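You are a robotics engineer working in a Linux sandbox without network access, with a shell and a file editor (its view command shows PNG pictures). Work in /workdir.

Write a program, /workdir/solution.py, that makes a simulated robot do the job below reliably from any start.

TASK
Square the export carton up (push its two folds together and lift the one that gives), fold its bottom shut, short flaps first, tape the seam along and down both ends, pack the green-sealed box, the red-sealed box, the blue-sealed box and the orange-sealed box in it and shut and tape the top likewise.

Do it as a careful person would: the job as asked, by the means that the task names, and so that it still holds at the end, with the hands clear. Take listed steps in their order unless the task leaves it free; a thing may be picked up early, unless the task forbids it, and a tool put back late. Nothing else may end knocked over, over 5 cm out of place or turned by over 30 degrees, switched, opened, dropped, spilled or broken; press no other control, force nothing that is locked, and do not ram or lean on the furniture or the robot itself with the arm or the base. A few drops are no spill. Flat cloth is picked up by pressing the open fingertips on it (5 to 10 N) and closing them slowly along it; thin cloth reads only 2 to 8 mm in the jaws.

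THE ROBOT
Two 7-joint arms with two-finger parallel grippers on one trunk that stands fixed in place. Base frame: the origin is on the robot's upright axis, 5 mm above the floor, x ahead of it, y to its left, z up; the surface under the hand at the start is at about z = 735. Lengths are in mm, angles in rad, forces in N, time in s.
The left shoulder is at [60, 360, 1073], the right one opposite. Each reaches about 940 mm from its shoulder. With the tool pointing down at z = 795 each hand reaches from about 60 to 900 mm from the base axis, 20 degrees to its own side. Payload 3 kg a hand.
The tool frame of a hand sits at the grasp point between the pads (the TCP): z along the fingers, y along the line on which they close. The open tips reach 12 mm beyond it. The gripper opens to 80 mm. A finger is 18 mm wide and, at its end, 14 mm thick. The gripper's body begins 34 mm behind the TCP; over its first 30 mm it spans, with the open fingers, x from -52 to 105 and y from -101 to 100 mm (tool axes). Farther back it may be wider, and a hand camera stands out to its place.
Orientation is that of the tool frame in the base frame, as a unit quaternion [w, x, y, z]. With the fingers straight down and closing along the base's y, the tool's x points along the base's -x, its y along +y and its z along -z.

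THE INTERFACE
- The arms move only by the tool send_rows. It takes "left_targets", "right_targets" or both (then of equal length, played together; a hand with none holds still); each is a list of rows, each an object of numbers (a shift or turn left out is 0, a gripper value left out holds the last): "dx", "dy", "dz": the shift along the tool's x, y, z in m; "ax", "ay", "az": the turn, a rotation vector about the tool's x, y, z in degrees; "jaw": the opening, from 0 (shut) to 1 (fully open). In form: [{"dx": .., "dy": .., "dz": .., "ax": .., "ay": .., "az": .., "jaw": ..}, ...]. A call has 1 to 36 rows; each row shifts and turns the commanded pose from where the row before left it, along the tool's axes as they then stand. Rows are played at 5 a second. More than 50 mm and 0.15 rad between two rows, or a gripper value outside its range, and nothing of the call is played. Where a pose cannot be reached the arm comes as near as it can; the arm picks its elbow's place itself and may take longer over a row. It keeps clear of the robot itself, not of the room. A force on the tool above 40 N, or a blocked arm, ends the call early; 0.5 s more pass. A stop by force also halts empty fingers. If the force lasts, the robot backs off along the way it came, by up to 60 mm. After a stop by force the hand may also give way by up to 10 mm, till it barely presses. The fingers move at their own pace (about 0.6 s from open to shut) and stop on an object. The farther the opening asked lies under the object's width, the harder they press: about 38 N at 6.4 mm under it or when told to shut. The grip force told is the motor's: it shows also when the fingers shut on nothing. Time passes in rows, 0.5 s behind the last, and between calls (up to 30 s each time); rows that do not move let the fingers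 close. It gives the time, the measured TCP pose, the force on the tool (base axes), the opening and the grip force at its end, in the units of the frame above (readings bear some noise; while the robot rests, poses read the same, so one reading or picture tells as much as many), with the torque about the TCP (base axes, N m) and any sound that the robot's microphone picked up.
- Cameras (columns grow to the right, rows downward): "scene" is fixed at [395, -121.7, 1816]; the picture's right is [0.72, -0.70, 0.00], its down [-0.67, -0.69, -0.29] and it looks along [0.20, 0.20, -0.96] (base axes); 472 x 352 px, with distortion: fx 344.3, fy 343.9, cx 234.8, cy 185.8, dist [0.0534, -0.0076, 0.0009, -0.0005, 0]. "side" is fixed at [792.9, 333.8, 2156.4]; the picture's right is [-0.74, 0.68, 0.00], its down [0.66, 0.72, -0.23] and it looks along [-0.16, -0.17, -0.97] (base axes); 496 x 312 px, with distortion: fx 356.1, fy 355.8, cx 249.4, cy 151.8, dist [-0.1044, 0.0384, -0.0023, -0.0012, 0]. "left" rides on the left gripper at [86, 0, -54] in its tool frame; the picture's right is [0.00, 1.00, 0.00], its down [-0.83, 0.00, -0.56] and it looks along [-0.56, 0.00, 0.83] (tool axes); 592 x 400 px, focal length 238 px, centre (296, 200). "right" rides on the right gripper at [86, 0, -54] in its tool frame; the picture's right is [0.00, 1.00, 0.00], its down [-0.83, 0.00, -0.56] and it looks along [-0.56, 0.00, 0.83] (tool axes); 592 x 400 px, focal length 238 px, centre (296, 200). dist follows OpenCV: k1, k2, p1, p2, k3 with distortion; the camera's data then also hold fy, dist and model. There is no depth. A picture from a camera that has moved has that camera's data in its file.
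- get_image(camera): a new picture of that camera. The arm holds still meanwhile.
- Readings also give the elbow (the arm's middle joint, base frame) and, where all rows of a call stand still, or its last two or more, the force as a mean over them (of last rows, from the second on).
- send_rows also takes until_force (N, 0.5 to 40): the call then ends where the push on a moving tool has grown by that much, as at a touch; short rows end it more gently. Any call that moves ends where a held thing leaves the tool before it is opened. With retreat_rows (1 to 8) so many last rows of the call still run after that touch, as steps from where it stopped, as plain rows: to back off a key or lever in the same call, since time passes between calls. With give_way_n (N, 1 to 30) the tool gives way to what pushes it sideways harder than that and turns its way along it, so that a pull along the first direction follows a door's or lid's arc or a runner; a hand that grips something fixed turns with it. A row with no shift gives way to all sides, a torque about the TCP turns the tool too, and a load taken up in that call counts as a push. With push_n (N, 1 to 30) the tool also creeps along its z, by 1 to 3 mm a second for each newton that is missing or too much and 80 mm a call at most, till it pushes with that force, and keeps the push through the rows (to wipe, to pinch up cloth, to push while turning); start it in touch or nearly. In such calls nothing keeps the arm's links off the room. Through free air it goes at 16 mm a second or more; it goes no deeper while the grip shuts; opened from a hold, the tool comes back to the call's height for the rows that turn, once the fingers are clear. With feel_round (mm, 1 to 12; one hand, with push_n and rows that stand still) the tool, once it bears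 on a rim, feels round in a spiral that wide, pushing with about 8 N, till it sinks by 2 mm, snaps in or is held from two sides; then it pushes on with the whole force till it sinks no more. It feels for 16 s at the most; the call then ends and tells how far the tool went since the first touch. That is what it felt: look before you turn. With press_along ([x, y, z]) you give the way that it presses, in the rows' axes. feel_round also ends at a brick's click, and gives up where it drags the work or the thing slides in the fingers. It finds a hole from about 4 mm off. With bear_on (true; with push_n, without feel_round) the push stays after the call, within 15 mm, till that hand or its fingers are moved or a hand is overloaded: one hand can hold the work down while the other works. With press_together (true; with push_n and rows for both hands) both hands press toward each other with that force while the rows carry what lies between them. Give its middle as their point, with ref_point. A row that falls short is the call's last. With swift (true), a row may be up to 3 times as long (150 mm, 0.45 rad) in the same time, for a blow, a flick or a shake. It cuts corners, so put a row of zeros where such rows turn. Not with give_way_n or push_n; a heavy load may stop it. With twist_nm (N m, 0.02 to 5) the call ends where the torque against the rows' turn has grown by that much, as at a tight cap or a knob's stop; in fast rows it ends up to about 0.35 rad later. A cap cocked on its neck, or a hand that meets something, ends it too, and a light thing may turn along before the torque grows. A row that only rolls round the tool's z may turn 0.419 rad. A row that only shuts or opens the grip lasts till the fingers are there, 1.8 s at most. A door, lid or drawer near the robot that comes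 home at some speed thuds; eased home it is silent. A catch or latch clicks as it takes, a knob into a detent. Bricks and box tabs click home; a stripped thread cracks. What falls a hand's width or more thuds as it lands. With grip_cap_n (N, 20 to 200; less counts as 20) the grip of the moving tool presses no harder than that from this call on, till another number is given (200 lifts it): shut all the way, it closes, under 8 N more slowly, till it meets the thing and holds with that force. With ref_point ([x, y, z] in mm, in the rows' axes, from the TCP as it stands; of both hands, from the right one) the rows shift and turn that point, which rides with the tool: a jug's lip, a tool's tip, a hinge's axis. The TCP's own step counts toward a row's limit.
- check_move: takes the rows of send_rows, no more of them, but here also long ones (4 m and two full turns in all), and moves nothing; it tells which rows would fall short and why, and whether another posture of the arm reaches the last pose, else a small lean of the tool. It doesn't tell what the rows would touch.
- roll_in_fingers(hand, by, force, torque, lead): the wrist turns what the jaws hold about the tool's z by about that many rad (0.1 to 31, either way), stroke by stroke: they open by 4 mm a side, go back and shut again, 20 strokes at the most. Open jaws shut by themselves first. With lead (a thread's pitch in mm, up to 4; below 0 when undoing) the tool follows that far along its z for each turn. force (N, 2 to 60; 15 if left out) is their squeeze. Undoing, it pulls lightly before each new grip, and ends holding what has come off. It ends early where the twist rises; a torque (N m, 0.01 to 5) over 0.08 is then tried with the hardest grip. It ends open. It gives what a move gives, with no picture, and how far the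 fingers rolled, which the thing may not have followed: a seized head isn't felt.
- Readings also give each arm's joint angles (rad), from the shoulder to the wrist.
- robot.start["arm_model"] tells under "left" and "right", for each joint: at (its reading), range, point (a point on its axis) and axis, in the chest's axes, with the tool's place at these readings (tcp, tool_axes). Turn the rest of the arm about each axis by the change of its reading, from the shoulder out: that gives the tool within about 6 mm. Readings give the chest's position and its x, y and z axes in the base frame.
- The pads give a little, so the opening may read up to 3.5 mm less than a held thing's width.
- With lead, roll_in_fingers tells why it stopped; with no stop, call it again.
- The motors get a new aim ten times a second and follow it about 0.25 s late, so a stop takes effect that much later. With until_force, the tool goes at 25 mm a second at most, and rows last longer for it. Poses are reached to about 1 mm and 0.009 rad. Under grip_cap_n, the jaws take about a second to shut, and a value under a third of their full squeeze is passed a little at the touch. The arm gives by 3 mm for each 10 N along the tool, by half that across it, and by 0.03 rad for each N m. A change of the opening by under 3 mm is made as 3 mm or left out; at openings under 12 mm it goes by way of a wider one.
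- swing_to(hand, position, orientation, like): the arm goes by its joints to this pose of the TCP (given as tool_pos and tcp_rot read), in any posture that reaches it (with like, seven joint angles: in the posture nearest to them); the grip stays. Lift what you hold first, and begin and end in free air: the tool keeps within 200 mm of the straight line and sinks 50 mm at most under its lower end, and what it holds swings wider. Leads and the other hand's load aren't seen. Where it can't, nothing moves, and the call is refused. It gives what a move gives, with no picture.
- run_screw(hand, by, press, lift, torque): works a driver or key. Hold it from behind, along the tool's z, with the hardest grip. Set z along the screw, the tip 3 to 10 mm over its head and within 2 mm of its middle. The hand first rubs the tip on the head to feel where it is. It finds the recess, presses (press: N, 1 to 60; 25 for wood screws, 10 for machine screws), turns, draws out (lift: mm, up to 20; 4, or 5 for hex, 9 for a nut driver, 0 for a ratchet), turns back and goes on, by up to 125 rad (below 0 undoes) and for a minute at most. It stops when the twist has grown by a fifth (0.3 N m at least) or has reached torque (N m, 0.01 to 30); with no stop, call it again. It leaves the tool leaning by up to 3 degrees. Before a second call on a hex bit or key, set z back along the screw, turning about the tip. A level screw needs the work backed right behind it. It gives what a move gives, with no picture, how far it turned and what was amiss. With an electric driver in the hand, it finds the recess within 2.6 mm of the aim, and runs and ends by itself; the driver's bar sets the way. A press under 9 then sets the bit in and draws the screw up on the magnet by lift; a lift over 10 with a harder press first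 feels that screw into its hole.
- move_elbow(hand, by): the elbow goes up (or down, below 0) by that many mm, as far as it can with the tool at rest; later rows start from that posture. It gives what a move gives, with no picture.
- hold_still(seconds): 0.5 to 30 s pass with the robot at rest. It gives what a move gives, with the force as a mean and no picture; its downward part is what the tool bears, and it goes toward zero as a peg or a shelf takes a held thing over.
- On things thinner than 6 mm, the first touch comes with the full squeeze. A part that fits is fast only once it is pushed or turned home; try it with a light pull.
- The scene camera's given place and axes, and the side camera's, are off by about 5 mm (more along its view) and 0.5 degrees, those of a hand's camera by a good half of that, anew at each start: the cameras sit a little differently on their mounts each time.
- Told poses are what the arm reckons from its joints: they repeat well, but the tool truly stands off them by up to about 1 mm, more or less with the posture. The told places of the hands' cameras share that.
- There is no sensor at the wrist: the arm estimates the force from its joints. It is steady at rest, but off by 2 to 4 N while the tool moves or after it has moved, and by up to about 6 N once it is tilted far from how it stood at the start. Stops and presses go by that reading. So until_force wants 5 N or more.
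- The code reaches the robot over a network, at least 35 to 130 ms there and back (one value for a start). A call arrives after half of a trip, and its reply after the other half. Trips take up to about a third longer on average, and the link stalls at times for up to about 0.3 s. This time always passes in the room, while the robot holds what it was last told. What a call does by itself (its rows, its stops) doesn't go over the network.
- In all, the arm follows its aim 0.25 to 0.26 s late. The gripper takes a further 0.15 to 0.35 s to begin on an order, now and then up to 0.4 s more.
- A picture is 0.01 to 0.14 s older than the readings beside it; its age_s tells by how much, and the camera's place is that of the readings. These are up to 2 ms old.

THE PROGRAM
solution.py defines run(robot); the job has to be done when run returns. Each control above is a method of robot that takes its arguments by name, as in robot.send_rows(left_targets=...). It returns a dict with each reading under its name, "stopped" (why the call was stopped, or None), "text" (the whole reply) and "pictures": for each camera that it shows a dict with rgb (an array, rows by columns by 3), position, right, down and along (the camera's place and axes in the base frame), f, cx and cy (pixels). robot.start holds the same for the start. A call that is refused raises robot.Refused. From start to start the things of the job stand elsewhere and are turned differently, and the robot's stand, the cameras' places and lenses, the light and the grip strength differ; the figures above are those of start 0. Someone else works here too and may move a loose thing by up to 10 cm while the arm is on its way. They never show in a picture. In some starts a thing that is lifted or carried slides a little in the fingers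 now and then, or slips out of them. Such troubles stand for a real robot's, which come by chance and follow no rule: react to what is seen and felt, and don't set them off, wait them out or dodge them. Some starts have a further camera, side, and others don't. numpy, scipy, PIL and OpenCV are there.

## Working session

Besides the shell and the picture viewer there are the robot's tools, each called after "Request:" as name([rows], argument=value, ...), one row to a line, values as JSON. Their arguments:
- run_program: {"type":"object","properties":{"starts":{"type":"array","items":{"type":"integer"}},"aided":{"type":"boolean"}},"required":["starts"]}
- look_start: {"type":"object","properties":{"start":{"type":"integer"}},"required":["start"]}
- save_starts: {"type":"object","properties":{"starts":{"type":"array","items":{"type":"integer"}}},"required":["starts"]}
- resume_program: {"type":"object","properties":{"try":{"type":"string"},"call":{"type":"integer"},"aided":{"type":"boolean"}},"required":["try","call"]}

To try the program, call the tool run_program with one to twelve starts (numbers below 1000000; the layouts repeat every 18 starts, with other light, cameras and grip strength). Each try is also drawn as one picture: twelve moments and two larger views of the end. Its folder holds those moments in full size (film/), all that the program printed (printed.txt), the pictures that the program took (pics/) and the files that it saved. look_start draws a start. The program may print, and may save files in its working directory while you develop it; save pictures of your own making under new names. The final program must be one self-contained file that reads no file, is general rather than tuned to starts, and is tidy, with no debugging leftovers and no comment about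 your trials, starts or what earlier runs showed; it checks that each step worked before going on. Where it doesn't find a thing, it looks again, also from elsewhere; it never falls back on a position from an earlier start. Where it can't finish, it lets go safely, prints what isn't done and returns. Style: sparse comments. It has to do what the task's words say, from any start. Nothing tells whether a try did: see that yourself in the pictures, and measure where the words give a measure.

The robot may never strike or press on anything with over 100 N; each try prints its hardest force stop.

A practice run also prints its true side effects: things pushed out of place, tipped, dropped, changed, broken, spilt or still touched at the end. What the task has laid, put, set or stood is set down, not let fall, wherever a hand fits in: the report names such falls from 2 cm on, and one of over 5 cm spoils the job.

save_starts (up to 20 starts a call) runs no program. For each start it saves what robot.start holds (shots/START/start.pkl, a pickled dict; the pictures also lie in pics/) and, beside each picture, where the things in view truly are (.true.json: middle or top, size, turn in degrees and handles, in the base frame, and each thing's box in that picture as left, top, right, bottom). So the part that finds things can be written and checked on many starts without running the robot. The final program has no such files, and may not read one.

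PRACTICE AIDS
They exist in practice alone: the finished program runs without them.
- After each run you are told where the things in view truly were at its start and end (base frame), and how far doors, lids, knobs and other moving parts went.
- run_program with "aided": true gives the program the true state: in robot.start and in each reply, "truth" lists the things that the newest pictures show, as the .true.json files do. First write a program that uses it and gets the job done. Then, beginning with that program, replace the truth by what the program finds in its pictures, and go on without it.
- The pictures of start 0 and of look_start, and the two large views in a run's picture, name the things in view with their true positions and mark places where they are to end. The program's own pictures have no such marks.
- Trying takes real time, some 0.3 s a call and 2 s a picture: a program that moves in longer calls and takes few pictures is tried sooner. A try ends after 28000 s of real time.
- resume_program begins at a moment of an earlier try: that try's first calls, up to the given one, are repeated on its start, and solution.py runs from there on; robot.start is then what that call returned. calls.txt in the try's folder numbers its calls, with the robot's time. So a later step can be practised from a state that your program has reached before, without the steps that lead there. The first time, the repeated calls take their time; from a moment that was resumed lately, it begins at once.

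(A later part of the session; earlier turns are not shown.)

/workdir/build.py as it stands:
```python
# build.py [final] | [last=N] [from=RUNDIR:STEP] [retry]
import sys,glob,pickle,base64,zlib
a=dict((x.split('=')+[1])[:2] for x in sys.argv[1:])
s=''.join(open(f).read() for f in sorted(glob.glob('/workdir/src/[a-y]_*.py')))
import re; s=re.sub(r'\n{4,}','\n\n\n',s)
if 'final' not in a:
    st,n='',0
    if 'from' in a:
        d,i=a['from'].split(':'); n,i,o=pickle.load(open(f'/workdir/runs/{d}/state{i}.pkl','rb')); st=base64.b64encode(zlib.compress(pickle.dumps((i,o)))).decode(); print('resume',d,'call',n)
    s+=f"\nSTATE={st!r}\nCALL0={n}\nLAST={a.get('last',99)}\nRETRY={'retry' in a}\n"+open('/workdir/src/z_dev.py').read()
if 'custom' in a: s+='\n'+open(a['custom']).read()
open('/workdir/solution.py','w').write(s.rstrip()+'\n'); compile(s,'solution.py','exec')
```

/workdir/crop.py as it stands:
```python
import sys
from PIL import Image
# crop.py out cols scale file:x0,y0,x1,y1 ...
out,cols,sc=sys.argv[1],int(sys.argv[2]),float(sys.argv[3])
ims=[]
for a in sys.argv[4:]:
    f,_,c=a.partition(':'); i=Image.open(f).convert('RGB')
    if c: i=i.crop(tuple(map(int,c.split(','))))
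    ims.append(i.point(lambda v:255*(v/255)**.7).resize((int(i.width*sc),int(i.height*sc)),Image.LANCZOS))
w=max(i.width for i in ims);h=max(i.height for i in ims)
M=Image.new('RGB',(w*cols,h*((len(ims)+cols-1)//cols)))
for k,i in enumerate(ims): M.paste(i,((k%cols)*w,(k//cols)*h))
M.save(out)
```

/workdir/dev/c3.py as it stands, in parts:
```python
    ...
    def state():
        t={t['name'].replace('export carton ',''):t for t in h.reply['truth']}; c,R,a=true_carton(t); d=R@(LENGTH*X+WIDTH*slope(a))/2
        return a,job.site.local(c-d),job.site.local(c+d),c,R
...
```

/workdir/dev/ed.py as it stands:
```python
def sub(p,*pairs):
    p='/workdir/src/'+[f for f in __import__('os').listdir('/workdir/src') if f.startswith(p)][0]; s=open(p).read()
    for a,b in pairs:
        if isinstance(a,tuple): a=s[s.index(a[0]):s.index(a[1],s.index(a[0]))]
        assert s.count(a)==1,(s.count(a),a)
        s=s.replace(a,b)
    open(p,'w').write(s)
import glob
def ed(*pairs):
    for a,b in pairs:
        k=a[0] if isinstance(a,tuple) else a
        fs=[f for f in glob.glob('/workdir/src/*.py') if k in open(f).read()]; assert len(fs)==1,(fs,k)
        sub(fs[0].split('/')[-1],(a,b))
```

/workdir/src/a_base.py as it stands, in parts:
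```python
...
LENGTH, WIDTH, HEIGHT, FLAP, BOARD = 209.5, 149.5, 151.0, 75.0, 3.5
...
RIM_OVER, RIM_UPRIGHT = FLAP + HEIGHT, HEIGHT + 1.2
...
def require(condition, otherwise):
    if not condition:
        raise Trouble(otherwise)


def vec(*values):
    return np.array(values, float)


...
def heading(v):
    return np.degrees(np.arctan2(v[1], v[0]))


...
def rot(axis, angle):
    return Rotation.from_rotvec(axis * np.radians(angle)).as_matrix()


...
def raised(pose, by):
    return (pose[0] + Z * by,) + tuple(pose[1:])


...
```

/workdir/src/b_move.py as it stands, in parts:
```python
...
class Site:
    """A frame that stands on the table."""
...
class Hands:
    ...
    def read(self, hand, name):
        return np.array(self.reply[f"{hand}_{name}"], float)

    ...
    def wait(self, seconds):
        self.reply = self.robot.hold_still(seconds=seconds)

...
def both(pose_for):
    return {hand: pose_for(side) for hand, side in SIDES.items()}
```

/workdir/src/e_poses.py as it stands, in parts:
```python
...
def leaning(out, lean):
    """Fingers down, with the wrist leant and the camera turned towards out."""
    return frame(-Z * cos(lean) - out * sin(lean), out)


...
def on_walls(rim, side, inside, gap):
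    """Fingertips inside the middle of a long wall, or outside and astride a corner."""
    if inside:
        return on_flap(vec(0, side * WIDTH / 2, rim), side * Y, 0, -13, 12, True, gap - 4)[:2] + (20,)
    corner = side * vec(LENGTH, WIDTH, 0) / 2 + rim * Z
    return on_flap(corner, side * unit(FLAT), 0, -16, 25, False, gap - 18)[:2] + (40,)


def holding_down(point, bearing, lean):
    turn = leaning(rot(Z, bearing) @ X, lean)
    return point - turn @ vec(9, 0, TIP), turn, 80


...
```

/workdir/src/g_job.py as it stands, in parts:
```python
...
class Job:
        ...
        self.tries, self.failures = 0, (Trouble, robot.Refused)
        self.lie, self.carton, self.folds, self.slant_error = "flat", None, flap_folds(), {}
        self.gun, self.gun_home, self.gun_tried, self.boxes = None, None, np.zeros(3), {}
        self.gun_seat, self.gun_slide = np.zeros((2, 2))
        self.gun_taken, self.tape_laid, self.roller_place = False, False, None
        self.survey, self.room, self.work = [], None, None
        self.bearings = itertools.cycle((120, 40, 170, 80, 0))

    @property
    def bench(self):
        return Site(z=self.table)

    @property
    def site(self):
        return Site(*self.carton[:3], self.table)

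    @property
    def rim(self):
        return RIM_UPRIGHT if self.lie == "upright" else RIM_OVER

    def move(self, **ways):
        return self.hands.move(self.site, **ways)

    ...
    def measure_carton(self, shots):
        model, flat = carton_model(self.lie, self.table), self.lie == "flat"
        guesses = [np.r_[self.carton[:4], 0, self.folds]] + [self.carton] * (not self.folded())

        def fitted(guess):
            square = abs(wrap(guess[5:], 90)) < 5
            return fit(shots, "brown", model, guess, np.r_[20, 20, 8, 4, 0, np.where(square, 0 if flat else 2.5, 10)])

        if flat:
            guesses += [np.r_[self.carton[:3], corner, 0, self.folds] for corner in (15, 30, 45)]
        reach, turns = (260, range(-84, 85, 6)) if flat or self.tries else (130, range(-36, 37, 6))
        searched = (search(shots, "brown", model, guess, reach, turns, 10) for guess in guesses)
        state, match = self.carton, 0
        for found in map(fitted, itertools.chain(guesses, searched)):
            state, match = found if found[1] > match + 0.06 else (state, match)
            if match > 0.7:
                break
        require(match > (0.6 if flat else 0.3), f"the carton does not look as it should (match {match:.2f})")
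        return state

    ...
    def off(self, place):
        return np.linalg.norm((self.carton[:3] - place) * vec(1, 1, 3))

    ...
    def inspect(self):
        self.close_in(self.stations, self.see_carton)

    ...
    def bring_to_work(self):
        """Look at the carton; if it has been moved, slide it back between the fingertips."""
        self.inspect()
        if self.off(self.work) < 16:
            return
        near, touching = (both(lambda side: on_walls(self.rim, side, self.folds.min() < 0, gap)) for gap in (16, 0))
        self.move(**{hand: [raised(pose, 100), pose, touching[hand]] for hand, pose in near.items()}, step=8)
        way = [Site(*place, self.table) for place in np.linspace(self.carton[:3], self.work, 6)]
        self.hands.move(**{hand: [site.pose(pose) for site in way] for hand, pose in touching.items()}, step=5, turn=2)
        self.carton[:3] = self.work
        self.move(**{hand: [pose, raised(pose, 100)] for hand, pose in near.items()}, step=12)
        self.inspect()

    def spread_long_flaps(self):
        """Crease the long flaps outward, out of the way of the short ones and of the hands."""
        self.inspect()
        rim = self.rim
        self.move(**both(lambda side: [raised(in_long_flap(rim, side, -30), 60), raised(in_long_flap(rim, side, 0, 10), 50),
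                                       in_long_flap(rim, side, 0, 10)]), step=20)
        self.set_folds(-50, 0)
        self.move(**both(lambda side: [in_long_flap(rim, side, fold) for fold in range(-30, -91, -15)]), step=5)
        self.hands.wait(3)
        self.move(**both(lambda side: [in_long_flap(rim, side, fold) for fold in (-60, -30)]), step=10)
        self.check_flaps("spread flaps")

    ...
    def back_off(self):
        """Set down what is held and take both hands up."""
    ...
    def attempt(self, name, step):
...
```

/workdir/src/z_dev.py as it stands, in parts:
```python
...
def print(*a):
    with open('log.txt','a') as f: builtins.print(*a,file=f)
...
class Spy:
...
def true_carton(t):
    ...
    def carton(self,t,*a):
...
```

View /workdir/v/a.png

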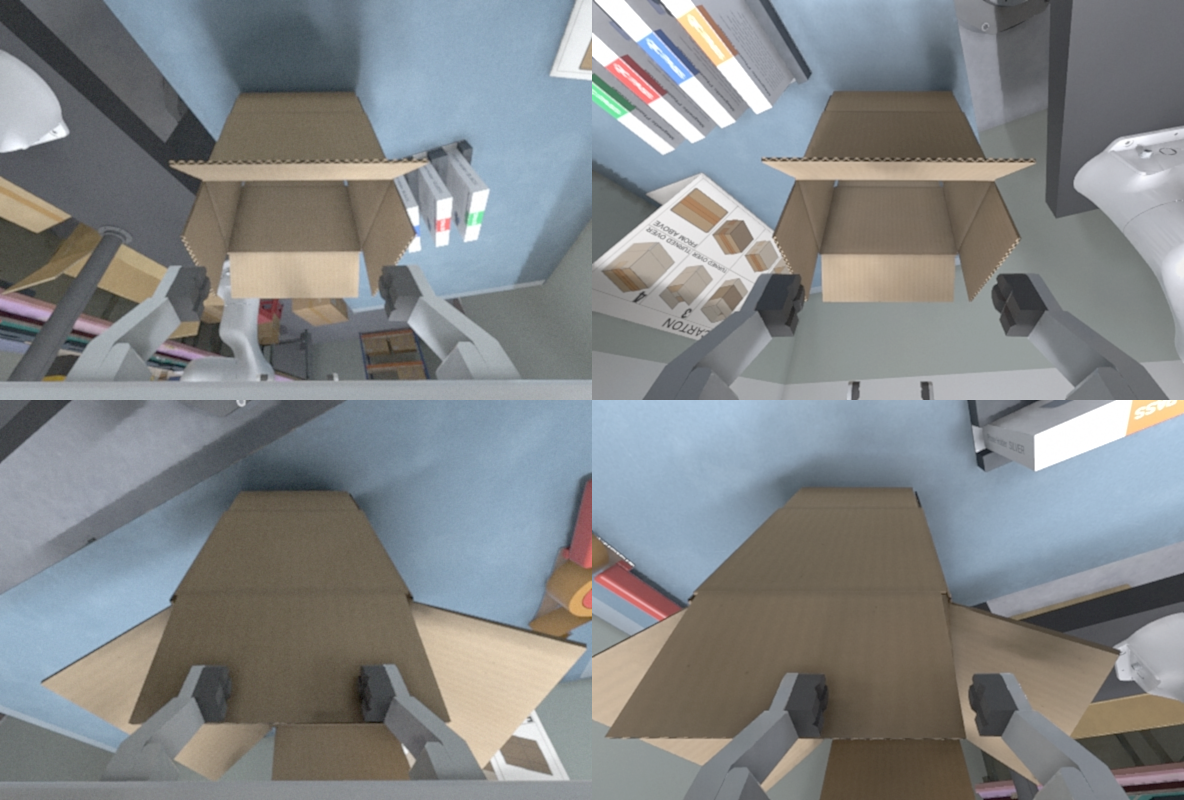

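```bash
cd /workdir && for f in $(grep -l " bring_to_work l" runs/*/log.txt); do awk -v f=$f '/^==/{s=$2} / bring_to_work l/{c[s]++; if(/passed its/) k[s]++} END{printf "%s:", substr(f,6,length(f)-13); for(i in c) printf " step%s n%d stops%d", i,c[i],k[i]; print ""}' $f; done; ls runs/*/log.txt | wc -l; sed -n 655,735p src/g_job.py; sed -n 755,790p src/g_job.py
```

```text
085_start4: step9 n3 stops0
089_start10: step9 n3 stops0
089_start12: step18 n3 stops0
090_start11: step16 n3 stops0
091_start36: step16 n3 stops0
091_start37: step18 n3 stops0
091_start49: step8 n3 stops0
095_start40: step n72 stops0
096_start40: stepREAL n3 stops0
097_start43: stepREAL n3 stops0
099_start37: step17 n3 stops0 step18 n3 stops0 step8 n3 stops0 step9 n33 stops0 step10 n36 stops0 stepSHOVE n39 stops6 step16 n3 stops0
102_start37: step9 n3 stops0 step10 n3 stops0 stepSHOVE n22 stops0
103_start37: step18 n3 stops0 stepSHOVE n3 stops0
106_start11: step10 n3 stops0 step16 n3 stops0
106_start40: step18 n3 stops0
106_start65: step16 n3 stops0
106_start70: step18 n3 stops0
112_start28: step18 n4 stops0
114_start108: step16 n3 stops0
114_start115: step18 n3 stops0
117_start65: step7 n6 stops6
132_start118: step18 n3 stops0
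132_start119: step9 n3 stops0
132_start123: step18 n3 stops0
132_start124: step10 n3 stops0
133_start127: step9 n3 stops0
133_start131: step8 n3 stops0
143_start216: step7 n11 stops8
215
        self.lie = "upright"
        self.set_folds(0, 0)
        self.move(**holds(low, 180, 15), step=4)
        self.move(**both(lambda side: [squeezing(side, low + 60 * Z, 180, 20), squeezing(side, air, 180, 50)]), step=20)
        for hand, side in SIDES.items():
            hands.swing(hand, self.site.pose(station(side * Y, self.rim + 30)))
        self.inspect()

    def plan_pick(self, seal):
        """The hand and its poses at the box, lifting it and over the carton.

        It leans and grips off the middle only as far as its reach and the carton's flaps demand.
        """
        top, turn = self.boxes[seal]
        edges, plans = rim_points(carton_model(self.lie, self.table)(np.r_[self.carton[:5], self.folds])).reshape(-1, 1, 3), []
        for hand, end, (lean, offset) in itertools.product(("right", "left"), (0, 180),
                                                           ((0, 10), (0, 32), (8, 15), (16, 20), (24, 24))):
            out, depth = rot(Z, turn + end) @ X, max(0, 8 - lean / 2)
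            grasp = top - offset * out - depth * Z, leaning(out, -lean)
            clear = grasp[0] + 145 * Z - 2 * lean * out
            reach = (clear - self.hands.models[hand].points[0]) * FLAT
            aloft = clear + 105 * Z - unit(reach) * max(0, np.linalg.norm(reach) - 680 - 2 * lean)
            way = [grasp, raised(grasp, 45), (clear, grasp[1]), (aloft, grasp[1])]
            forearm = abs(self.site.local(self.hands.models[hand].forearm(grasp)))
            gap = np.linalg.norm(np.maximum(forearm - (LENGTH / 2, WIDTH / 2, RIM_OVER), 0), axis=1).min() - 45
            balls = hand_balls([raised(grasp, up) for up in (0, 20, 40)])
            to_flaps = (np.linalg.norm(edges - balls[:, :3], axis=2) - balls[:, 3]).min()
            for out in (-X, X):
                inside = (lean / 2 - 4 - offset) * out + (BOX_TOP + 4 - depth) * Z, leaning(out, -lean)
                spare = self.spare(hand, way + [self.site.pose(raised(inside, up)) for up in (0, 246)])
                worth = min(spare, gap / 2 - 4, 12) + min(to_flaps, 15) / 4
                worth -= lean / 6 + offset / 20 + 3 * (hand == "left") + out[0] / 4
                plans.append((worth, hand, way, inside))
        return max(plans, key=lambda plan: plan[0])[1:]

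    def pack(self, seal):
        hands, count = self.hands, SEALS.index(seal)
        if self.tries:
            self.inspect()
            if self.is_packed(seal):
                return
        hand = self.plan_pick(seal)[0]
        other = "left" if hand == "right" else "right"
        hands.travel(self.site, 340, **{other: viewing(100 * Z, rot(Z, 20 * SIDES[other]) @ Y * SIDES[other], 20, 520)})
        self.close_in(lambda: self.view_from_above(hand, self.boxes[seal][0]),
                      lambda: self.see_box(self.shots(hand), seal, self.boxes[seal][0], 130))
        chosen, way, inside = self.plan_pick(seal)
        require(chosen == hand, "the box now lies better for the other hand")
        hands.swing(hand, way[3])
        hands.move(**{hand: [way[2] + (46,), way[1]]}, step=15)
        hands.move(**{hand: way[0]}, step=8)
        require(21 < hands.grip(hand, 20) < 28, f"the {seal}-sealed box is not in the fingers")
        hands.move(**{hand: way[1]}, step=8)
        hands.move(**{hand: way[2:]}, step=20)
        self.track_carton(other)

        def at(y, z):
            return inside[0] + vec(0, y, z), inside[1]

        # Each box first shoves those before it to the wall, then backs off to leave the fingers room.
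        shove = min(60 - 25 * count, 35)
        final = shove - 21
        self.move(**{hand: at(-52, 246)}, step=25)
        for entry in (-52, -58):
            self.move(**{hand: at(entry, 140)}, step=20)
            if not self.feel_down(hand, 26, 10):
                break
        else:
            raise Trouble("there is no gap for the box")
        self.move(**{hand: [at(-48, 70), at(-44, 40)]}, step=10)
        self.move(**{hand: [at(-36, 22), at(shove, 22), at(final, 22)]}, step=5)
        self.feel_down(hand, 23, 12)
        hands.release(hand, 29)
        self.move(**{hand: [at(final, 40), at(0, 170)]}, step=15)
        require(self.is_packed(seal, hand), f"the {seal}-sealed box is not in the carton")

    def is_packed(self, seal, *hands):
        """Board is nearly orange, so only a match that lies lengthwise within the walls counts."""
        middle = self.site.world((BOX_TOP + 4) * Z)
        found = [find_box(shot, seal, middle, 70, [self.carton[2]]) for shot in self.shots(*hands)]
        return any(score > 0.3 and abs(self.site.local(top)[0]) < 25 for top, _, score in found)

    def attempt(self, name, step):
        for self.tries in range(6):
            try:
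                step()
                return True
            except self.failures as trouble:
                print(f"Trying to {name}: {trouble}")
            for _ in range(3):
                with contextlib.suppress(*self.failures):
                    self.back_off()
                    break
        return False

    def steps(self):
        def shut(end):
            return [(f"fold the short {end} flaps", self.fold_short_flaps),
                    (f"fold the long {end} flaps", self.fold_long_flaps), (f"tape the {end}", self.tape)]

        return [("find the carton", self.find_carton), ("find the tape gun", self.find_gun),
                ("find the boxes", self.find_boxes), ("choose a place to work", self.map_room),
                ("square the carton up", self.square_up), ("stand it bottom up", self.stand_up),
                ("spread the long bottom flaps", self.spread_long_flaps), *shut("bottom"),
                ("turn the carton over", self.turn_over), ("spread the long top flaps", self.spread_long_flaps),
                *[(f"pack the {seal}-sealed box", functools.partial(self.pack, seal)) for seal in SEALS], *shut("top")]
```

```bash
cd /workdir && awk '/^== 7/{p=1} /^== 8/{p=0} p' runs/117_start65/log.txt | grep -v " stations " | head -24 | cut -c1-170; grep -n "SHOVE" -B3 -A12 dev/c*.py | head -50
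```

```text
== 7 fold the short bottom flaps call 126 t 274.5 
* see_carton p29 m0.75 [496.  174.5 -15.6  87.1   0. ] [-50 0 -49 0 1 2 2 3] err [-0.4  1.3 -0.1] th87 z151.6 bb-51 fb-51
  132 fold_short_flaps l F[0 0 1] w59.0 Q[-7 -46 34 161 29 56 -12] r F[1 1 2] w59.0 
  133 fold_short_flaps l F[2 2 5] w59.4 r F[1 0 4] w59.4 
  134 fold_short_flaps l F[1 2 3] w59.4 r F[0 1 4] w59.4 
  135 fold_short_flaps hold_ l F[0 2 3] w59.4 r F[0 1 4] w59.4 
  136 fold_short_flaps l F[1 -3 -1] w79.9 r F[2 5 1] w79.9 
* see_carton p31 m0.18 [484.5 186.7   9.3  86.4   0. ] [-55 3 -66 0 0 2 1 1] err [ 33.5   3.7 -45.8] th53 z151.7 bb-79 fb-75
Trying to fold the short bottom flaps: the carton does not look as it should (match 0.27)
* see_carton p33 m0.16 [460.6 155.4  30.   88.2   0. ] [-78 5 -65 1 1 4 2 0] err [ -3.7 -23.6 -25.1] th53 z151.6 bb-79 fb-75
Trying to fold the short bottom flaps: the carton does not look as it should (match 0.10)
* see_carton p35 m0.35 [485.2 201.4  54.6  85.6   0. ] [-33 1 -76 0 1 4 2 1] err [ 38.7 -13.3  -0.5] th53 z151.7 bb-79 fb-75
* see_carton p37 m0.30 [482.1 199.4  54.   84.9   0. ] [-32 3 -77 -4 1 3 2 4] err [ 35.3 -11.6  -1.1] th53 z151.6 bb-79 fb-75
  157 bring_to_work l F[1 -2 3] w20.2 r F[2 3 5] w19.4  stopped in row 29 (left hand): the force on the tool passed its limit at 47 N (the readings are from after the sto
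  158 bring_to_work l F[0 -1 3] w20.2 r F[1 2 5] w19.4  stopped in row 5 (left hand): the force on the tool passed its limit at 49 N (the readings are from after the stop
Trying to fold the short bottom flaps: stopped in row 5 (left hand): the force on the tool passed its limit at 49 N (the readings are from after the stop); the commanded 
  159 back_off l F[2 0 -2] w20.2 r F[1 0 0] w19.4 
  162 swing_to REFUSED ['close_in', 'stations'] it found no way there; nothing moved
Trying to fold the short bottom flaps: the right hand fell short of its pose
* see_carton p39 m0.24 [426.7 194.2  36.6  84.1   0. ] [-61 85 -73 85 0 5 -1 0] err [ -4.4  38.3 -26.6] th54 z151.6 bb-79 fb-75
* see_carton p41 m0.71 [451.6 166.4  62.4  55.6   0. ] [-73 85 -76 85 2 1 3 1] err [-0.4  1.5 -0.8] th54 z151.6 bb-79 fb-75
* see_carton p43 m0.68 [451.4 166.4  62.9  55.4   0. ] [-73 85 -76 85 2 1 3 1] err [-0.3  1.6 -0.4] th54 z151.6 bb-79 fb-75
  179 bring_to_work l F[2 -1 1] w20.2 r F[2 -1 1] w19.8  stopped in row 27 (left hand): the force on the tool passed its limit at 51 N (the readings are from after the st
  180 bring_to_work l F[2 -2 1] w20.2 r F[2 0 3] w19.8  stopped in row 5 (left hand): the force on the tool passed its limit at 50 N (the readings are from after the stop
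```

```bash
cd /workdir && cat > dev/c34.py <<'E'
def custom(job):
    H=job.hands
    r=H.robot.get_image(camera='scene'); t={t['name'].replace('export carton ',''):t for t in r['truth']}
    c,R,a=true_carton(t); print('      ^',c,round(heading(R[:,0]),1),a)
E
python3 build.py from=143_start216:7 custom=dev/c34.py
```

```text
resume 143_start216 call 126
```

Request:
resume_program(try="143_start216", call=132, aided=true)

```text
start 216: the program ran to its end; ended at 284 s after 1 calls; force stops 0; side effects: none; picture: runs/145_start216/film.png
truly, at the start (base frame, mm): green-sealed box middle [736.0, -183.0, 801.0], turned 87.0 degrees; export carton inside top [621.0, 240.0, 812.0], turned -119.0 degrees; red-sealed box middle [678.0, -178.0, 801.0], turned 87.0 degrees; blue-sealed box middle [620.0, -177.0, 801.0], turned 87.0 degrees; orange-sealed box middle [562.0, -172.0, 801.0], turned 87.0 degrees; export carton back bottom flap middle [510.0, 131.0, 744.0], turned to 0.0 degrees (shut 90.0, open 0.0); ribbed foam stand middle [649.0, -178.0, 751.0], turned 87.0 degrees; export carton back wall middle [609.0, 76.0, 744.0], turned to 178.0 degrees (shut 90.0, open 0.0); export carton front bottom flap middle [582.0, 262.0, 735.0], turned to 0.0 degrees (shut 90.0, open 0.0); export carton left bottom flap middle [600.0, 286.0, 742.0], turned to 0.0 degrees (shut 90.0, open 0.0); export carton right wall middle [595.0, 49.0, 738.0], turned to 2.0 degrees (shut 90.0, open 0.0); export carton left wall middle [696.0, 233.0, 742.0], turned to 2.0 degrees (shut 90.0, open 0.0); export carton back top flap middle [709.0, 21.0, 744.0], turned to 0.0 degrees (shut 90.0, open 0.0)
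truly, at the end (base frame, mm): export carton middle [429.0, 5.0, 885.0], turned -25.0 degrees; green-sealed box middle [736.0, -183.0, 801.0], turned 87.0 degrees; export carton inside top [462.0, 74.0, 955.0], turned -25.0 degrees; red-sealed box middle [678.0, -178.0, 801.0], turned 87.0 degrees; blue-sealed box middle [620.0, -177.0, 801.0], turned 87.0 degrees; orange-sealed box middle [562.0, -172.0, 801.0], turned 87.0 degrees; export carton left bottom flap middle [368.0, 118.0, 995.0], turned to 0.1 degrees (shut 90.0, open 0.0); export carton right bottom flap middle [561.0, 28.0, 995.0], turned to 0.3 degrees (shut 90.0, open 0.0); export carton left wall middle [368.0, 118.0, 885.0], turned to 87.5 degrees (shut 90.0, open 0.0); export carton right wall middle [561.0, 28.0, 885.0], turned to 87.5 degrees (shut 90.0, open 0.0); export carton back bottom flap middle [512.0, 168.0, 985.0], turned to -51.2 degrees (shut 90.0, open 0.0); export carton front bottom flap middle [417.0, -23.0, 985.0], turned to -51.4 degrees (shut 90.0, open 0.0); export carton back wall middle [500.0, 141.0, 885.0], turned to 92.5 degrees (shut 90.0, open 0.0); export carton left top flap middle [368.0, 118.0, 775.0], turned to 1.4 degrees (shut 90.0, open 0.0); export carton right top flap middle [561.0, 28.0, 775.0], turned to 0.0 degrees (shut 90.0, open 0.0); export carton front top flap middle [429.0, 5.0, 771.0], turned to 0.4 degrees (shut 90.0, open 0.0)
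truly, parts that move: export carton back bottom flap turns from 90 (shut) to 0 (open) degrees: 0 at the start, -51.2 to 0 on the way, -51.2 at the end; export carton back wall turns from 90 (shut) to 0 (open) degrees: 178 at the start, 92.5 to 178 on the way, 92.5 at the end; export carton front bottom flap turns from 90 (shut) to 0 (open) degrees: 0 at the start, -51.4 to 0 on the way, -51.4 at the end; export carton left bottom flap turns from 90 (shut) to 0 (open) degrees: 0 at the start, 0 to 0.1 on the way, 0.1 at the end; export carton right wall turns from 90 (shut) to 0 (open) degrees: 2 at the start, 2 to 87.5 on the way, 87.5 at the end; export carton left wall turns from 90 (shut) to 0 (open) degrees: 2 at the start, 2 to 87.5 on the way, 87.5 at the end; export carton back top flap turns from 90 (shut) to 0 (open) degrees: 0 at the start, 0 to 0.5 on the way, 0.5 at the end; export carton right bottom flap turns from 90 (shut) to 0 (open) degrees: 0.3 at the start, 0.3 to 0.3 on the way, 0.3 at the end
```

```bash
cd /workdir && cat runs/145*/log.txt | cut -c1-160
```

```text
      ^ [464.5  73.  885.1] -25.0 87.5
```

```bash
cd /workdir && python3 - <<'E'
exec(open('/workdir/dev/ed.py').read())
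ed(('''def holding_down(point, bearing, lean):''','''def astride_short_flap(side, corner, jaw):
    out = side * rot(Z, corner) @ X
    return vec(-side * (LENGTH + BOARD) / 2, 0, RIM_OVER + 56) + 35 * out, leaning(out, 8), jaw


def holding_down(point, bearing, lean):'''),
('''        """Look at the carton; if it has been moved, slide it back between the fingertips."""
        self.inspect()
        if self.off(self.work) < 16:
            return
        near, touching = (both(lambda side: on_walls(self.rim, side, self.folds.min() < 0, gap)) for gap in (16, 0))
        self.move(**{hand: [raised(pose, 100), pose, touching[hand]] for hand, pose in near.items()}, step=8)
        way = [Site(*place, self.table) for place in np.linspace(self.carton[:3], self.work, 6)]
        self.hands.move(**{hand: [site.pose(pose) for site in way] for hand, pose in touching.items()}, step=5, turn=2)
        self.carton[:3] = self.work
        self.move(**{hand: [pose, raised(pose, 100)] for hand, pose in near.items()}, step=12)
        self.inspect()
''','''        """Look at the carton; if it has been moved, slide it back between the fingertips.

        An open sleeve is taken by its short flaps instead, which also squares it again.
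        """
        def hold(side, state, gap=0, up=0):
            pose = (astride_short_flap(side, state[3], 3 * gap) if self.is_sleeve
                    else on_walls(self.rim, side, self.folds.min() < 0, gap))
            return Site(*state[:3], self.table + up).pose(pose)

        def go(*stages, **pace):
            self.hands.move(**both(lambda side: [hold(side, *stage) for stage in stages]), **pace)

        self.inspect()
        start, goal, skew = self.carton[:4], vec(*self.work, 90), (self.carton[3] - 90) * self.is_sleeve
        if self.off(self.work) < 16 and abs(skew) < 8:
            return
        go((start, 16, 100), (start, 16), (start, 0), step=8, grip_cap_n=20)
        go(*[(state, 0) for state in np.linspace(start, goal + skew * vec(0, 0, 0.3, -0.6), 6)], (goal, 0), step=5, turn=2)
        self.carton[:4] = goal
        go((goal, 16), (goal, 16, 100), step=12)
        self.inspect()
        require(abs(self.carton[3] - 90) < 8, "the carton is out of square")
'''),
('''    def move(self, **ways):
        return self.hands.move(self.site''','''    @property
    def is_sleeve(self):
        return self.lie == "over" and self.folds.max() == 0

    def move(self, **ways):
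        return self.hands.move(self.site'''),
('''        if flat:
            guesses += [np.r_[self.carton[:3], corner, 0, self.folds] for corner in (15, 30, 45)]
''','''        corners = (15, 30, 45) if flat else (55, 70, 110, 125) if self.is_sleeve and self.tries else ()
        guesses += [np.r_[self.carton[:3], corner, 0, self.folds] for corner in corners]
'''))
ed(('def hold(side, state, gap=0, up=0):','def hold(side, state, gap, up=0):'))
E
cat > dev/c35.py <<'E'
def custom(job):
    H=job.hands; job.back_off(); job.tries=1
    job.bring_to_work()
    for st in (vec(500,110,10,55),vec(470,20,-55,118),vec(530,120,-5,90)):
        print('== SHOVE',st)
        hold=lambda side,s,jaw,up=0: Site(*s[:3],job.table+up).pose(astride_short_flap(side,s[3],jaw))
        c=job.carton[:4].copy()
        H.move(**both(lambda side:[hold(side,c,48,100),hold(side,c,48),hold(side,c,0)]+[hold(side,s,0) for s in np.linspace(c,st,6)]),step=8,turn=3); H.wait(5)
        H.move(**both(lambda side:[hold(side,st,48),hold(side,st,48,100)]),step=12)
        job.attempt('x',job.bring_to_work)
    job.attempt('x',job.fold_short_flaps)
E
python3 build.py from=143_start216:7 custom=dev/c35.py
```

```text
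resume 143_start216 call 126
```

Request:
resume_program(try="143_start216", call=133, aided=true)

```text
start 216: the program ran to its end; ended at 559 s after 106 calls; force stops 2, the hardest at 48 N; side effects: none; picture: runs/146_start216/film.png
truly, at the start (base frame, mm): green-sealed box middle [736.0, -183.0, 801.0], turned 87.0 degrees; export carton inside top [621.0, 240.0, 812.0], turned -119.0 degrees; red-sealed box middle [678.0, -178.0, 801.0], turned 87.0 degrees; blue-sealed box middle [620.0, -177.0, 801.0], turned 87.0 degrees; orange-sealed box middle [562.0, -172.0, 801.0], turned 87.0 degrees; export carton back bottom flap middle [510.0, 131.0, 744.0], turned to 0.0 degrees (shut 90.0, open 0.0); ribbed foam stand middle [649.0, -178.0, 751.0], turned 87.0 degrees; export carton back wall middle [609.0, 76.0, 744.0], turned to 178.0 degrees (shut 90.0, open 0.0); export carton front bottom flap middle [582.0, 262.0, 735.0], turned to 0.0 degrees (shut 90.0, open 0.0); export carton left bottom flap middle [600.0, 286.0, 742.0], turned to 0.0 degrees (shut 90.0, open 0.0); export carton right wall middle [595.0, 49.0, 738.0], turned to 2.0 degrees (shut 90.0, open 0.0); export carton left wall middle [696.0, 233.0, 742.0], turned to 2.0 degrees (shut 90.0, open 0.0); export carton back top flap middle [709.0, 21.0, 744.0], turned to 0.0 degrees (shut 90.0, open 0.0)
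truly, at the end (base frame, mm): export carton middle [433.0, 10.0, 885.0], turned -24.0 degrees; green-sealed box middle [736.0, -183.0, 801.0], turned 87.0 degrees; export carton inside top [464.0, 81.0, 955.0], turned -24.0 degrees; red-sealed box middle [678.0, -178.0, 801.0], turned 87.0 degrees; blue-sealed box middle [620.0, -177.0, 801.0], turned 87.0 degrees; orange-sealed box middle [562.0, -172.0, 801.0], turned 87.0 degrees; export carton back bottom flap middle [507.0, 178.0, 985.0], turned to -51.2 degrees (shut 90.0, open 0.0); export carton front bottom flap middle [421.0, -17.0, 985.0], turned to -51.4 degrees (shut 90.0, open 0.0); export carton right bottom flap middle [527.0, 53.0, 960.0], turned to 85.4 degrees (shut 90.0, open 0.0); export carton left bottom flap middle [401.0, 108.0, 960.0], turned to 85.6 degrees (shut 90.0, open 0.0); export carton back wall middle [495.0, 151.0, 885.0], turned to 90.5 degrees (shut 90.0, open 0.0); export carton right wall middle [562.0, 38.0, 885.0], turned to 89.5 degrees (shut 90.0, open 0.0); export carton left wall middle [366.0, 123.0, 885.0], turned to 89.5 degrees (shut 90.0, open 0.0); export carton back top flap middle [495.0, 151.0, 771.0], turned to 0.3 degrees (shut 90.0, open 0.0); export carton front top flap middle [433.0, 11.0, 771.0], turned to 0.5 degrees (shut 90.0, open 0.0); export carton right top flap middle [562.0, 38.0, 775.0], turned to 0.0 degrees (shut 90.0, open 0.0)
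truly, parts that move: export carton back bottom flap turns from 90 (shut) to 0 (open) degrees: 0 at the start, -54.7 to 0 on the way, -51.2 at the end; export carton back wall turns from 90 (shut) to 0 (open) degrees: 178 at the start, 62.9 to 178 on the way, 90.5 at the end; export carton front bottom flap turns from 90 (shut) to 0 (open) degrees: 0 at the start, -54.2 to 0 on the way, -51.4 at the end; export carton left bottom flap turns from 90 (shut) to 0 (open) degrees: 0 at the start, -2.5 to 141.2 on the way, 85.6 at the end; export carton right wall turns from 90 (shut) to 0 (open) degrees: 2 at the start, 2 to 117.1 on the way, 89.5 at the end; export carton left wall turns from 90 (shut) to 0 (open) degrees: 2 at the start, 2 to 117.1 on the way, 89.5 at the end; export carton back top flap turns from 90 (shut) to 0 (open) degrees: 0 at the start, -0.9 to 1.8 on the way, 0.3 at the end; export carton right bottom flap turns from 90 (shut) to 0 (open) degrees: 0.3 at the start, -3.3 to 140.9 on the way, 85.4 at the end
```

```bash
cd /workdir && cat runs/146*/log.txt | grep -v " stations " | cut -c1-160
```

```text
  127 back_off l F[0 -2 -2] w60.1 r F[-1 1 0] w60.1 
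* measure_carton p2 m0.67 [472.2  92.4 -11.6  77.2   0. ] [-49 2 -49 2 3 4 1 4] err [-0.3 -0.8 -0.5] th76 z151.4 bb-51 fb-51
* measure_carton p4 m0.63 [472.2  92.7 -12.1  78.3   0. ] [-50 0 -50 1 2 6 1 5] err [-0.4 -0.5 -1. ] th76 z151.4 bb-51 fb-51
  139 bring_to_work l F[1 -1 2] w3.5 r F[0 0 1] w3.5 
  140 bring_to_work l F[-1 2 0] w3.5 r F[1 -1 1] w3.5 
  141 bring_to_work l F[0 0 -1] w48.4 r F[0 0 0] w48.0 
* measure_carton p6 m0.68 [464.6  79.7 -23.6  89.8   0. ] [-49 1 -49 1 3 4 2 4] err [-0.2 -0.4 -0.5] th89 z151.4 bb-51 fb-51
== SHOVE [500. 110.  10.  55.]
  147  l F[-1 2 4] w3.5 r F[1 0 0] w3.5 
  148  l F[-8 17 2] w3.5 r F[8 -17 1] w3.5  left hand out of reach, approached as far as the arm can: row 9 (row 9: the arm would meet the other arm; short by 4
  149  l F[-4 5 1] w3.5 r F[4 -2 0] w3.5 Q[-8 39 58 93 -32 60 -11]  stopped in row 3 (left hand): the force on the tool passed its limit at 44 N (the readings a
  150  hold_ l F[2 0 1] w3.5 r F[-1 0 0] w3.5 Q[-8 39 58 94 -32 59 -11] 
  151  l F[-20 21 -2] w48.0 r F[22 -20 0] w47.6 Q[-6 35 59 83 -27 71 -13] 
  152 swing_to REFUSED ['close_in', 'stations'] it found no way there; nothing moved
Trying to x: stopped in row 2 (left hand): the force on the tool passed its limit at 48 N (the readings are from after the stop) (hand on the other arm); the co
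* measure_carton p8 m0.60 [501.2 104.1   3.4  67.    0. ] [-49 0 -49 -1 3 3 1 4] err [-0.7 -0.6 -0. ] th67 z151.4 bb-51 fb-51
* measure_carton p10 m0.75 [502.3 104.5   2.7  69.9   0. ] [-50 -1 -49 -1 3 1 1 4] err [ 0.4 -0.3 -0.7] th67 z151.4 bb-51 fb-51
  164 bring_to_work l F[-1 0 2] w3.5 r F[1 0 1] w3.5 
  165 bring_to_work l F[0 1 0] w3.5 r F[2 0 1] w3.5 
  166 bring_to_work l F[-1 0 -1] w48.0 r F[0 0 0] w48.0 
* measure_carton p12 m0.64 [464.9  81.1 -24.4  90.6   0. ] [-49 1 -49 0 2 4 2 4] err [-0.7  0.1 -0.5] th90 z151.4 bb-51 fb-51
== SHOVE [470.  20. -55. 118.]
  172  l F[-2 0 2] w3.5 r F[1 0 1] w3.5 
  173  l F[-2 1 1] w3.5 r F[1 1 0] w3.5 
  174  hold_ l F[-2 1 1] w3.5 r F[2 0 0] w3.5 
  175  l F[1 -1 -1] w48.4 r F[0 1 0] w48.4 
* measure_carton p14 m0.63 [461.6  11.7 -44.2  99.1   0. ] [-50 0 -49 1 2 2 1 3] err [-0.4  0.7 -0. ] th99 z151.4 bb-51 fb-51
* measure_carton p16 m0.60 [460.8  11.2 -43.9  99.6   0. ] [-49 2 -48 1 3 3 1 3] err [-0.6 -0.3  0.3] th99 z151.4 bb-51 fb-51
  186 bring_to_work l F[-1 0 1] w3.5 r F[2 -1 0] w3.5 
  187 bring_to_work l F[0 -3 0] w3.5 r F[1 1 1] w3.5 
  188 bring_to_work l F[0 -1 -2] w48.4 r F[0 0 0] w48.0 
* measure_carton p18 m0.63 [465.8  81.8 -22.8  88.9   0. ] [-49 2 -48 0 3 4 2 4] err [-0.1 -0.8 -0. ] th89 z151.4 bb-51 fb-51
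== SHOVE [530. 120.  -5.  90.]
  194  l F[-1 0 1] w3.5 r F[0 0 0] w3.5 
  195  l F[-2 -1 0] w3.5 r F[1 -1 1] w3.5 
  196  hold_ l F[-2 0 -1] w3.5 r F[2 -1 1] w3.5 
  197  l F[1 -1 -1] w48.4 r F[1 0 -1] w48.0 
* measure_carton p20 m0.61 [529.4 118.8  -3.9  88.5   0. ] [-48 0 -50 0 3 2 1 4] err [-1.  -2.1  0.8] th90 z151.5 bb-51 fb-51
* measure_carton p22 m0.63 [530.6 121.1  -4.7  89.6   0. ] [-50 1 -49 1 2 3 3 3] err [ 0.1  0.4 -0. ] th90 z151.4 bb-51 fb-51
  208 bring_to_work l F[1 -1 1] w3.5 r F[0 0 1] w3.5 
  209 bring_to_work l F[0 0 0] w3.5 r F[3 0 1] w3.5 
  210 bring_to_work l F[2 0 -1] w48.0 r F[1 0 0] w47.6 
* measure_carton p24 m0.66 [464.5  80.2 -24.   90.1   0. ] [-49 2 -48 0 2 3 0 3] err [-0.  -0.3 -0. ] th90 z151.4 bb-51 fb-51
* measure_carton p26 m0.64 [464.3  80.  -23.9  90.1   0. ] [-49 2 -48 0 3 3 0 4] err [-0.1 -0.4  0. ] th90 z151.4 bb-51 fb-51
  221 fold_short_flaps l F[1 -3 0] w60.1 r F[-1 0 1] w59.7 
  222 fold_short_flaps l F[-4 2 0] w60.1 r F[2 -2 2] w59.7 
* measure_carton p28 m0.59 [465.3  80.1 -23.7  89.6   0. ] [-48 0 -48 0 2 3 2 2] err [0.7 0.2 0.3] th90 z151.4 bb-51 fb-51 lb14 rb13
  225 fold_short_flaps l F[5 -3 4] w60.1 r F[-4 2 6] w59.7 
  226 fold_short_flaps hold_ l F[5 -2 5] w60.1 r F[-3 2 5] w59.7 
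  227 fold_short_flaps l F[0 -1 0] w80.0 r F[0 0 0] w79.6 
* measure_carton p30 m0.77 [463.8  80.4 -23.5  89.4   0. ] [-50 85 -48 85 3 3 1 4] err [-0.3 -0.2 -0. ] th90 z151.4 bb-51 fb-51 lb86 rb85
```

```bash
cd /workdir && python3 - <<'E'
exec(open('/workdir/dev/ed.py').read())
ed(('''    out = side * rot(Z, corner) @ X
    return vec(-side * (LENGTH + BOARD) / 2, 0, RIM_OVER + 56) + 35 * out, leaning(out, 8), jaw
''','''    out = side * rot(Z, corner) @ X
    hinge, apart = vec(-side * (LENGTH + BOARD) / 2, 0, RIM_OVER - BOARD) + 35 * out, rot(-out, 9)
    return hinge + apart @ (62 * Z), apart @ leaning(out, 8), jaw
'''))
E
sed -i 's/for st in (.*):/for st in (vec(500,110,10,58),vec(440,130,-45,90)):/; /fold_short_flaps/d' dev/c35.py; python3 build.py from=143_start216:7 custom=dev/c35.py
```

```text
resume 143_start216 call 126
```

Request:
resume_program(try="143_start216", call=133, aided=true)

```text
start 216: the program ran to its end; ended at 443 s after 69 calls; force stops 0; side effects: none; picture: runs/147_start216/film.png
truly, at the start (base frame, mm): green-sealed box middle [736.0, -183.0, 801.0], turned 87.0 degrees; export carton inside top [621.0, 240.0, 812.0], turned -119.0 degrees; red-sealed box middle [678.0, -178.0, 801.0], turned 87.0 degrees; blue-sealed box middle [620.0, -177.0, 801.0], turned 87.0 degrees; orange-sealed box middle [562.0, -172.0, 801.0], turned 87.0 degrees; export carton back bottom flap middle [510.0, 131.0, 744.0], turned to 0.0 degrees (shut 90.0, open 0.0); ribbed foam stand middle [649.0, -178.0, 751.0], turned 87.0 degrees; export carton back wall middle [609.0, 76.0, 744.0], turned to 178.0 degrees (shut 90.0, open 0.0); export carton front bottom flap middle [582.0, 262.0, 735.0], turned to 0.0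 degrees (shut 90.0, open 0.0); export carton left bottom flap middle [600.0, 286.0, 742.0], turned to 0.0 degrees (shut 90.0, open 0.0); export carton right wall middle [595.0, 49.0, 738.0], turned to 2.0 degrees (shut 90.0, open 0.0); export carton left wall middle [696.0, 233.0, 742.0], turned to 2.0 degrees (shut 90.0, open 0.0); export carton back top flap middle [709.0, 21.0, 744.0], turned to 0.0 degrees (shut 90.0, open 0.0)
truly, at the end (base frame, mm): export carton middle [436.0, 9.0, 885.0], turned -24.0 degrees; green-sealed box middle [736.0, -183.0, 801.0], turned 87.0 degrees; export carton inside top [468.0, 79.0, 955.0], turned -24.0 degrees; red-sealed box middle [678.0, -178.0, 801.0], turned 87.0 degrees; blue-sealed box middle [620.0, -177.0, 801.0], turned 87.0 degrees; orange-sealed box middle [562.0, -172.0, 801.0], turned 87.0 degrees; export carton back bottom flap middle [510.0, 177.0, 985.0], turned to -50.9 degrees (shut 90.0, open 0.0); export carton front bottom flap middle [424.0, -18.0, 985.0], turned to -51.1 degrees (shut 90.0, open 0.0); export carton left bottom flap middle [369.0, 124.0, 995.0], turned to -1.1 degrees (shut 90.0, open 0.0); export carton right bottom flap middle [565.0, 36.0, 995.0], turned to -1.2 degrees (shut 90.0, open 0.0); export carton back wall middle [498.0, 150.0, 885.0], turned to 89.6 degrees (shut 90.0, open 0.0); export carton left wall middle [370.0, 124.0, 885.0], turned to 90.4 degrees (shut 90.0, open 0.0); export carton right wall middle [565.0, 36.0, 885.0], turned to 90.4 degrees (shut 90.0, open 0.0); export carton back top flap middle [498.0, 151.0, 771.0], turned to -1.4 degrees (shut 90.0, open 0.0); export carton front top flap middle [437.0, 10.0, 771.0], turned to 1.3 degrees (shut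 90.0, open 0.0); export carton left top flap middle [371.0, 123.0, 775.0], turned to 1.3 degrees (shut 90.0, open 0.0)
truly, parts that move: export carton back bottom flap turns from 90 (shut) to 0 (open) degrees: 0 at the start, -51.2 to 0 on the way, -50.9 at the end; export carton back wall turns from 90 (shut) to 0 (open) degrees: 178 at the start, 88 to 178 on the way, 89.6 at the end; export carton front bottom flap turns from 90 (shut) to 0 (open) degrees: 0 at the start, -51.4 to 0 on the way, -51.1 at the end; export carton left bottom flap turns from 90 (shut) to 0 (open) degrees: 0 at the start, -9.5 to 11.7 on the way, -1.1 at the end; export carton right wall turns from 90 (shut) to 0 (open) degrees: 2 at the start, 2 to 92 on the way, 90.4 at the end; export carton left wall turns from 90 (shut) to 0 (open) degrees: 2 at the start, 2 to 92 on the way, 90.4 at the end; export carton back top flap turns from 90 (shut) to 0 (open) degrees: 0 at the start, -1.4 to 1.2 on the way, -1.4 at the end; export carton right bottom flap turns from 90 (shut) to 0 (open) degrees: 0.3 at the start, -9.3 to 11.9 on the way, -1.2 at the end
```

```bash
cd /workdir && cat runs/147*/log.txt | grep -v " stations " | cut -c1-160; grep -h "" runs/137_start21[56]/printed.txt | cut -c1-200
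```

```text
  127 back_off l F[0 -2 -2] w60.1 r F[-1 1 0] w60.1 
* measure_carton p2 m0.67 [472.2  92.4 -11.6  77.2   0. ] [-49 2 -49 2 3 4 1 4] err [-0.3 -0.8 -0.5] th76 z151.4 bb-51 fb-51
* measure_carton p4 m0.66 [472.6  92.5 -12.   78.4   0. ] [-50 -1 -50 0 2 2 1 5] err [ 0.  -0.7 -0.9] th76 z151.4 bb-51 fb-51
  139 bring_to_work l F[2 0 2] w3.5 r F[-1 0 1] w3.5 
  140 bring_to_work l F[3 0 0] w3.5 r F[0 1 1] w3.5 
  141 bring_to_work l F[1 -1 -1] w48.4 r F[0 -1 0] w48.0 
* measure_carton p6 m0.66 [462.3  81.  -24.4  90.3   0. ] [-49 0 -49 -1 3 4 1 4] err [-0.3 -0.2 -0.5] th90 z151.4 bb-51 fb-51
== SHOVE [500. 110.  10.  58.]
  147  l F[1 2 0] w3.5 r F[-1 0 1] w3.5 
  148  l F[2 2 0] w3.5 r F[-2 -1 0] w3.5 
  149  hold_ l F[1 2 0] w3.5 r F[0 -1 1] w3.5 
  150  l F[0 -1 -1] w48.0 r F[1 0 1] w48.4 
* measure_carton p8 m0.30 [497.3 146.8 -13.3  88.3   0. ] [-47 -3 -69 9 0 2 0 -1] err [ -9.   37.5 -20.7] th66 z151.4 bb-51 fb-51
* measure_carton p10 m0.64 [497.1 109.    7.5  65.7   0. ] [-50 0 -47 0 3 3 3 4] err [-0.3  0.7 -0. ] th66 z151.4 bb-51 fb-51
* measure_carton p12 m0.65 [496.9 108.2   7.3  66.4   0. ] [-50 -1 -49 1 3 4 2 4] err [-0.6 -0.  -0.2] th66 z151.4 bb-51 fb-51
  166 bring_to_work l F[0 -2 1] w3.5 r F[1 -1 0] w3.5 
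  167 bring_to_work l F[1 1 0] w3.5 r F[-1 0 1] w3.5 
  168 bring_to_work l F[1 -1 -1] w48.0 r F[-1 0 1] w48.4 
* measure_carton p14 m0.63 [466.   78.4 -25.   92.    0. ] [-49 1 -48 -1 2 3 1 3] err [-0.  -0.2  0. ] th92 z151.4 bb-51 fb-51
== SHOVE [440. 130. -45.  90.]
  174  l F[3 -2 2] w3.5 r F[-2 1 1] w3.5 
  175  l F[2 -2 0] w3.5 r F[0 0 0] w3.5 
  176  hold_ l F[2 -2 0] w3.5 r F[-1 1 0] w3.5 
  177  l F[1 0 0] w48.4 r F[1 0 -1] w48.4 
* measure_carton p16 m0.70 [436.9 128.7 -44.9  91.1   0. ] [-48 -1 -50 -1 3 2 0 3] err [ 0.4 -2.7 -0.5] th90 z151.4 bb-51 fb-51
* measure_carton p18 m0.62 [437.9 130.3 -44.2  90.    0. ] [-49 1 -49 0 2 3 1 3] err [-0.1 -0.9  0.2] th90 z151.4 bb-51 fb-51
  188 bring_to_work l F[1 0 2] w3.5 r F[0 1 1] w3.5 
  189 bring_to_work l F[2 0 2] w3.5 r F[-2 1 0] w3.5 
  190 bring_to_work l F[1 -1 -2] w48.4 r F[0 1 0] w48.0 
* measure_carton p20 m0.65 [466.9  79.4 -24.2  90.6   0. ] [-49 1 -48 -1 3 4 0 4] err [-0.2 -0.5  0.1] th90 z151.4 bb-51 fb-51
Trying to tape the bottom: the tape tore
Trying to tape the bottom: the tape tore
Trying to tape the bottom: the tape tore
Trying to tape the bottom: stopped (left hand): the arm was blocked; the commanded pose is now the measured one
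Trying to tape the bottom: stopped in row 19 (left hand): the arm was blocked; the commanded pose is now the measured one
Trying to tape the bottom: stopped (left hand): the arm was blocked (forearm on something outside); the commanded pose is now the measured one
Not done: tape the bottom; turn the carton over; spread the long top flaps; pack the green-sealed box; pack the red-sealed box; pack the blue-sealed box; pack the orange-sealed box; fold the short top
Trying to find the boxes: the orange-sealed box is not in view
Trying to tape the bottom: the tape tore
Trying to tape the bottom: stopped in row 5 (left hand): the held thing left the tool; the commanded pose is now the measured one
Trying to tape the bottom: the tape tore
Trying to tape the bottom: the tape tore
Trying to tape the bottom: the tape tore
Trying to tape the bottom: stopped in row 13 (left hand): the arm was blocked (forearm on something outside); the commanded pose is now the measured one
Not done: tape the bottom; turn the carton over; spread the long top flaps; pack the green-sealed box; pack the red-sealed box; pack the blue-sealed box; pack the orange-sealed box; fold the short top
```

```bash
cd /workdir && ls runs/137_start215/film; python3 crop.py v/a.png 2 1 runs/137_start215/film/11*.png runs/137_start216/film/11*.png; grep -h "left the tool" runs/1[0-4]*/log.txt | grep -v "^Trying" | awk '{print $2,$3}' | sort | uniq -c; sed -n '/def back_off/,/def attempt/p' src/g_job.py
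```

```text
00_0s.png
01_34s.png
02_87s.png
03_132s.png
04_209s.png
05_318s.png
06_509s.png
07_710s.png
08_878s.png
09_1026s.png
10_1267s.png
11_1438s.png
      1 bring_to_work l
      4 grip_gun l
      3 hover_over_gun swing
      3 lay_tape swing
     22 open_carton l
      5 pack r
      1 put_gun_back l
      2 put_gun_back swing
      1 r F[0
      1 recover_gun l
     33 square_up r
      1 stopped in
    def back_off(self):
        """Set down what is held and take both hands up."""
        hands = self.hands
        if self.gun_taken and "left" in hands.loaded:
            with contextlib.suppress(*self.failures):
                if hands.jaw("left") > 15:
                    self.draw_gun_off()
                    self.park_right()
                    self.put_gun_back()
            if self.gun_taken:
                self.gun = hands.pose("left")[0] * FLAT
        for hand in list(hands.loaded):
            hands.loaded.discard(hand)
            hands.move(**{hand: hands.aim[hand] + (0,)})
            if hands.jaw(hand) > 2:
                self.feel_down(hand, hands.aim[hand][0][2] - self.table - 25)
            hands.release(hand, hands.jaw(hand) + 20)
        hands.rise(self.table + 340, step=15)

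    def attempt(self, name, step):
```

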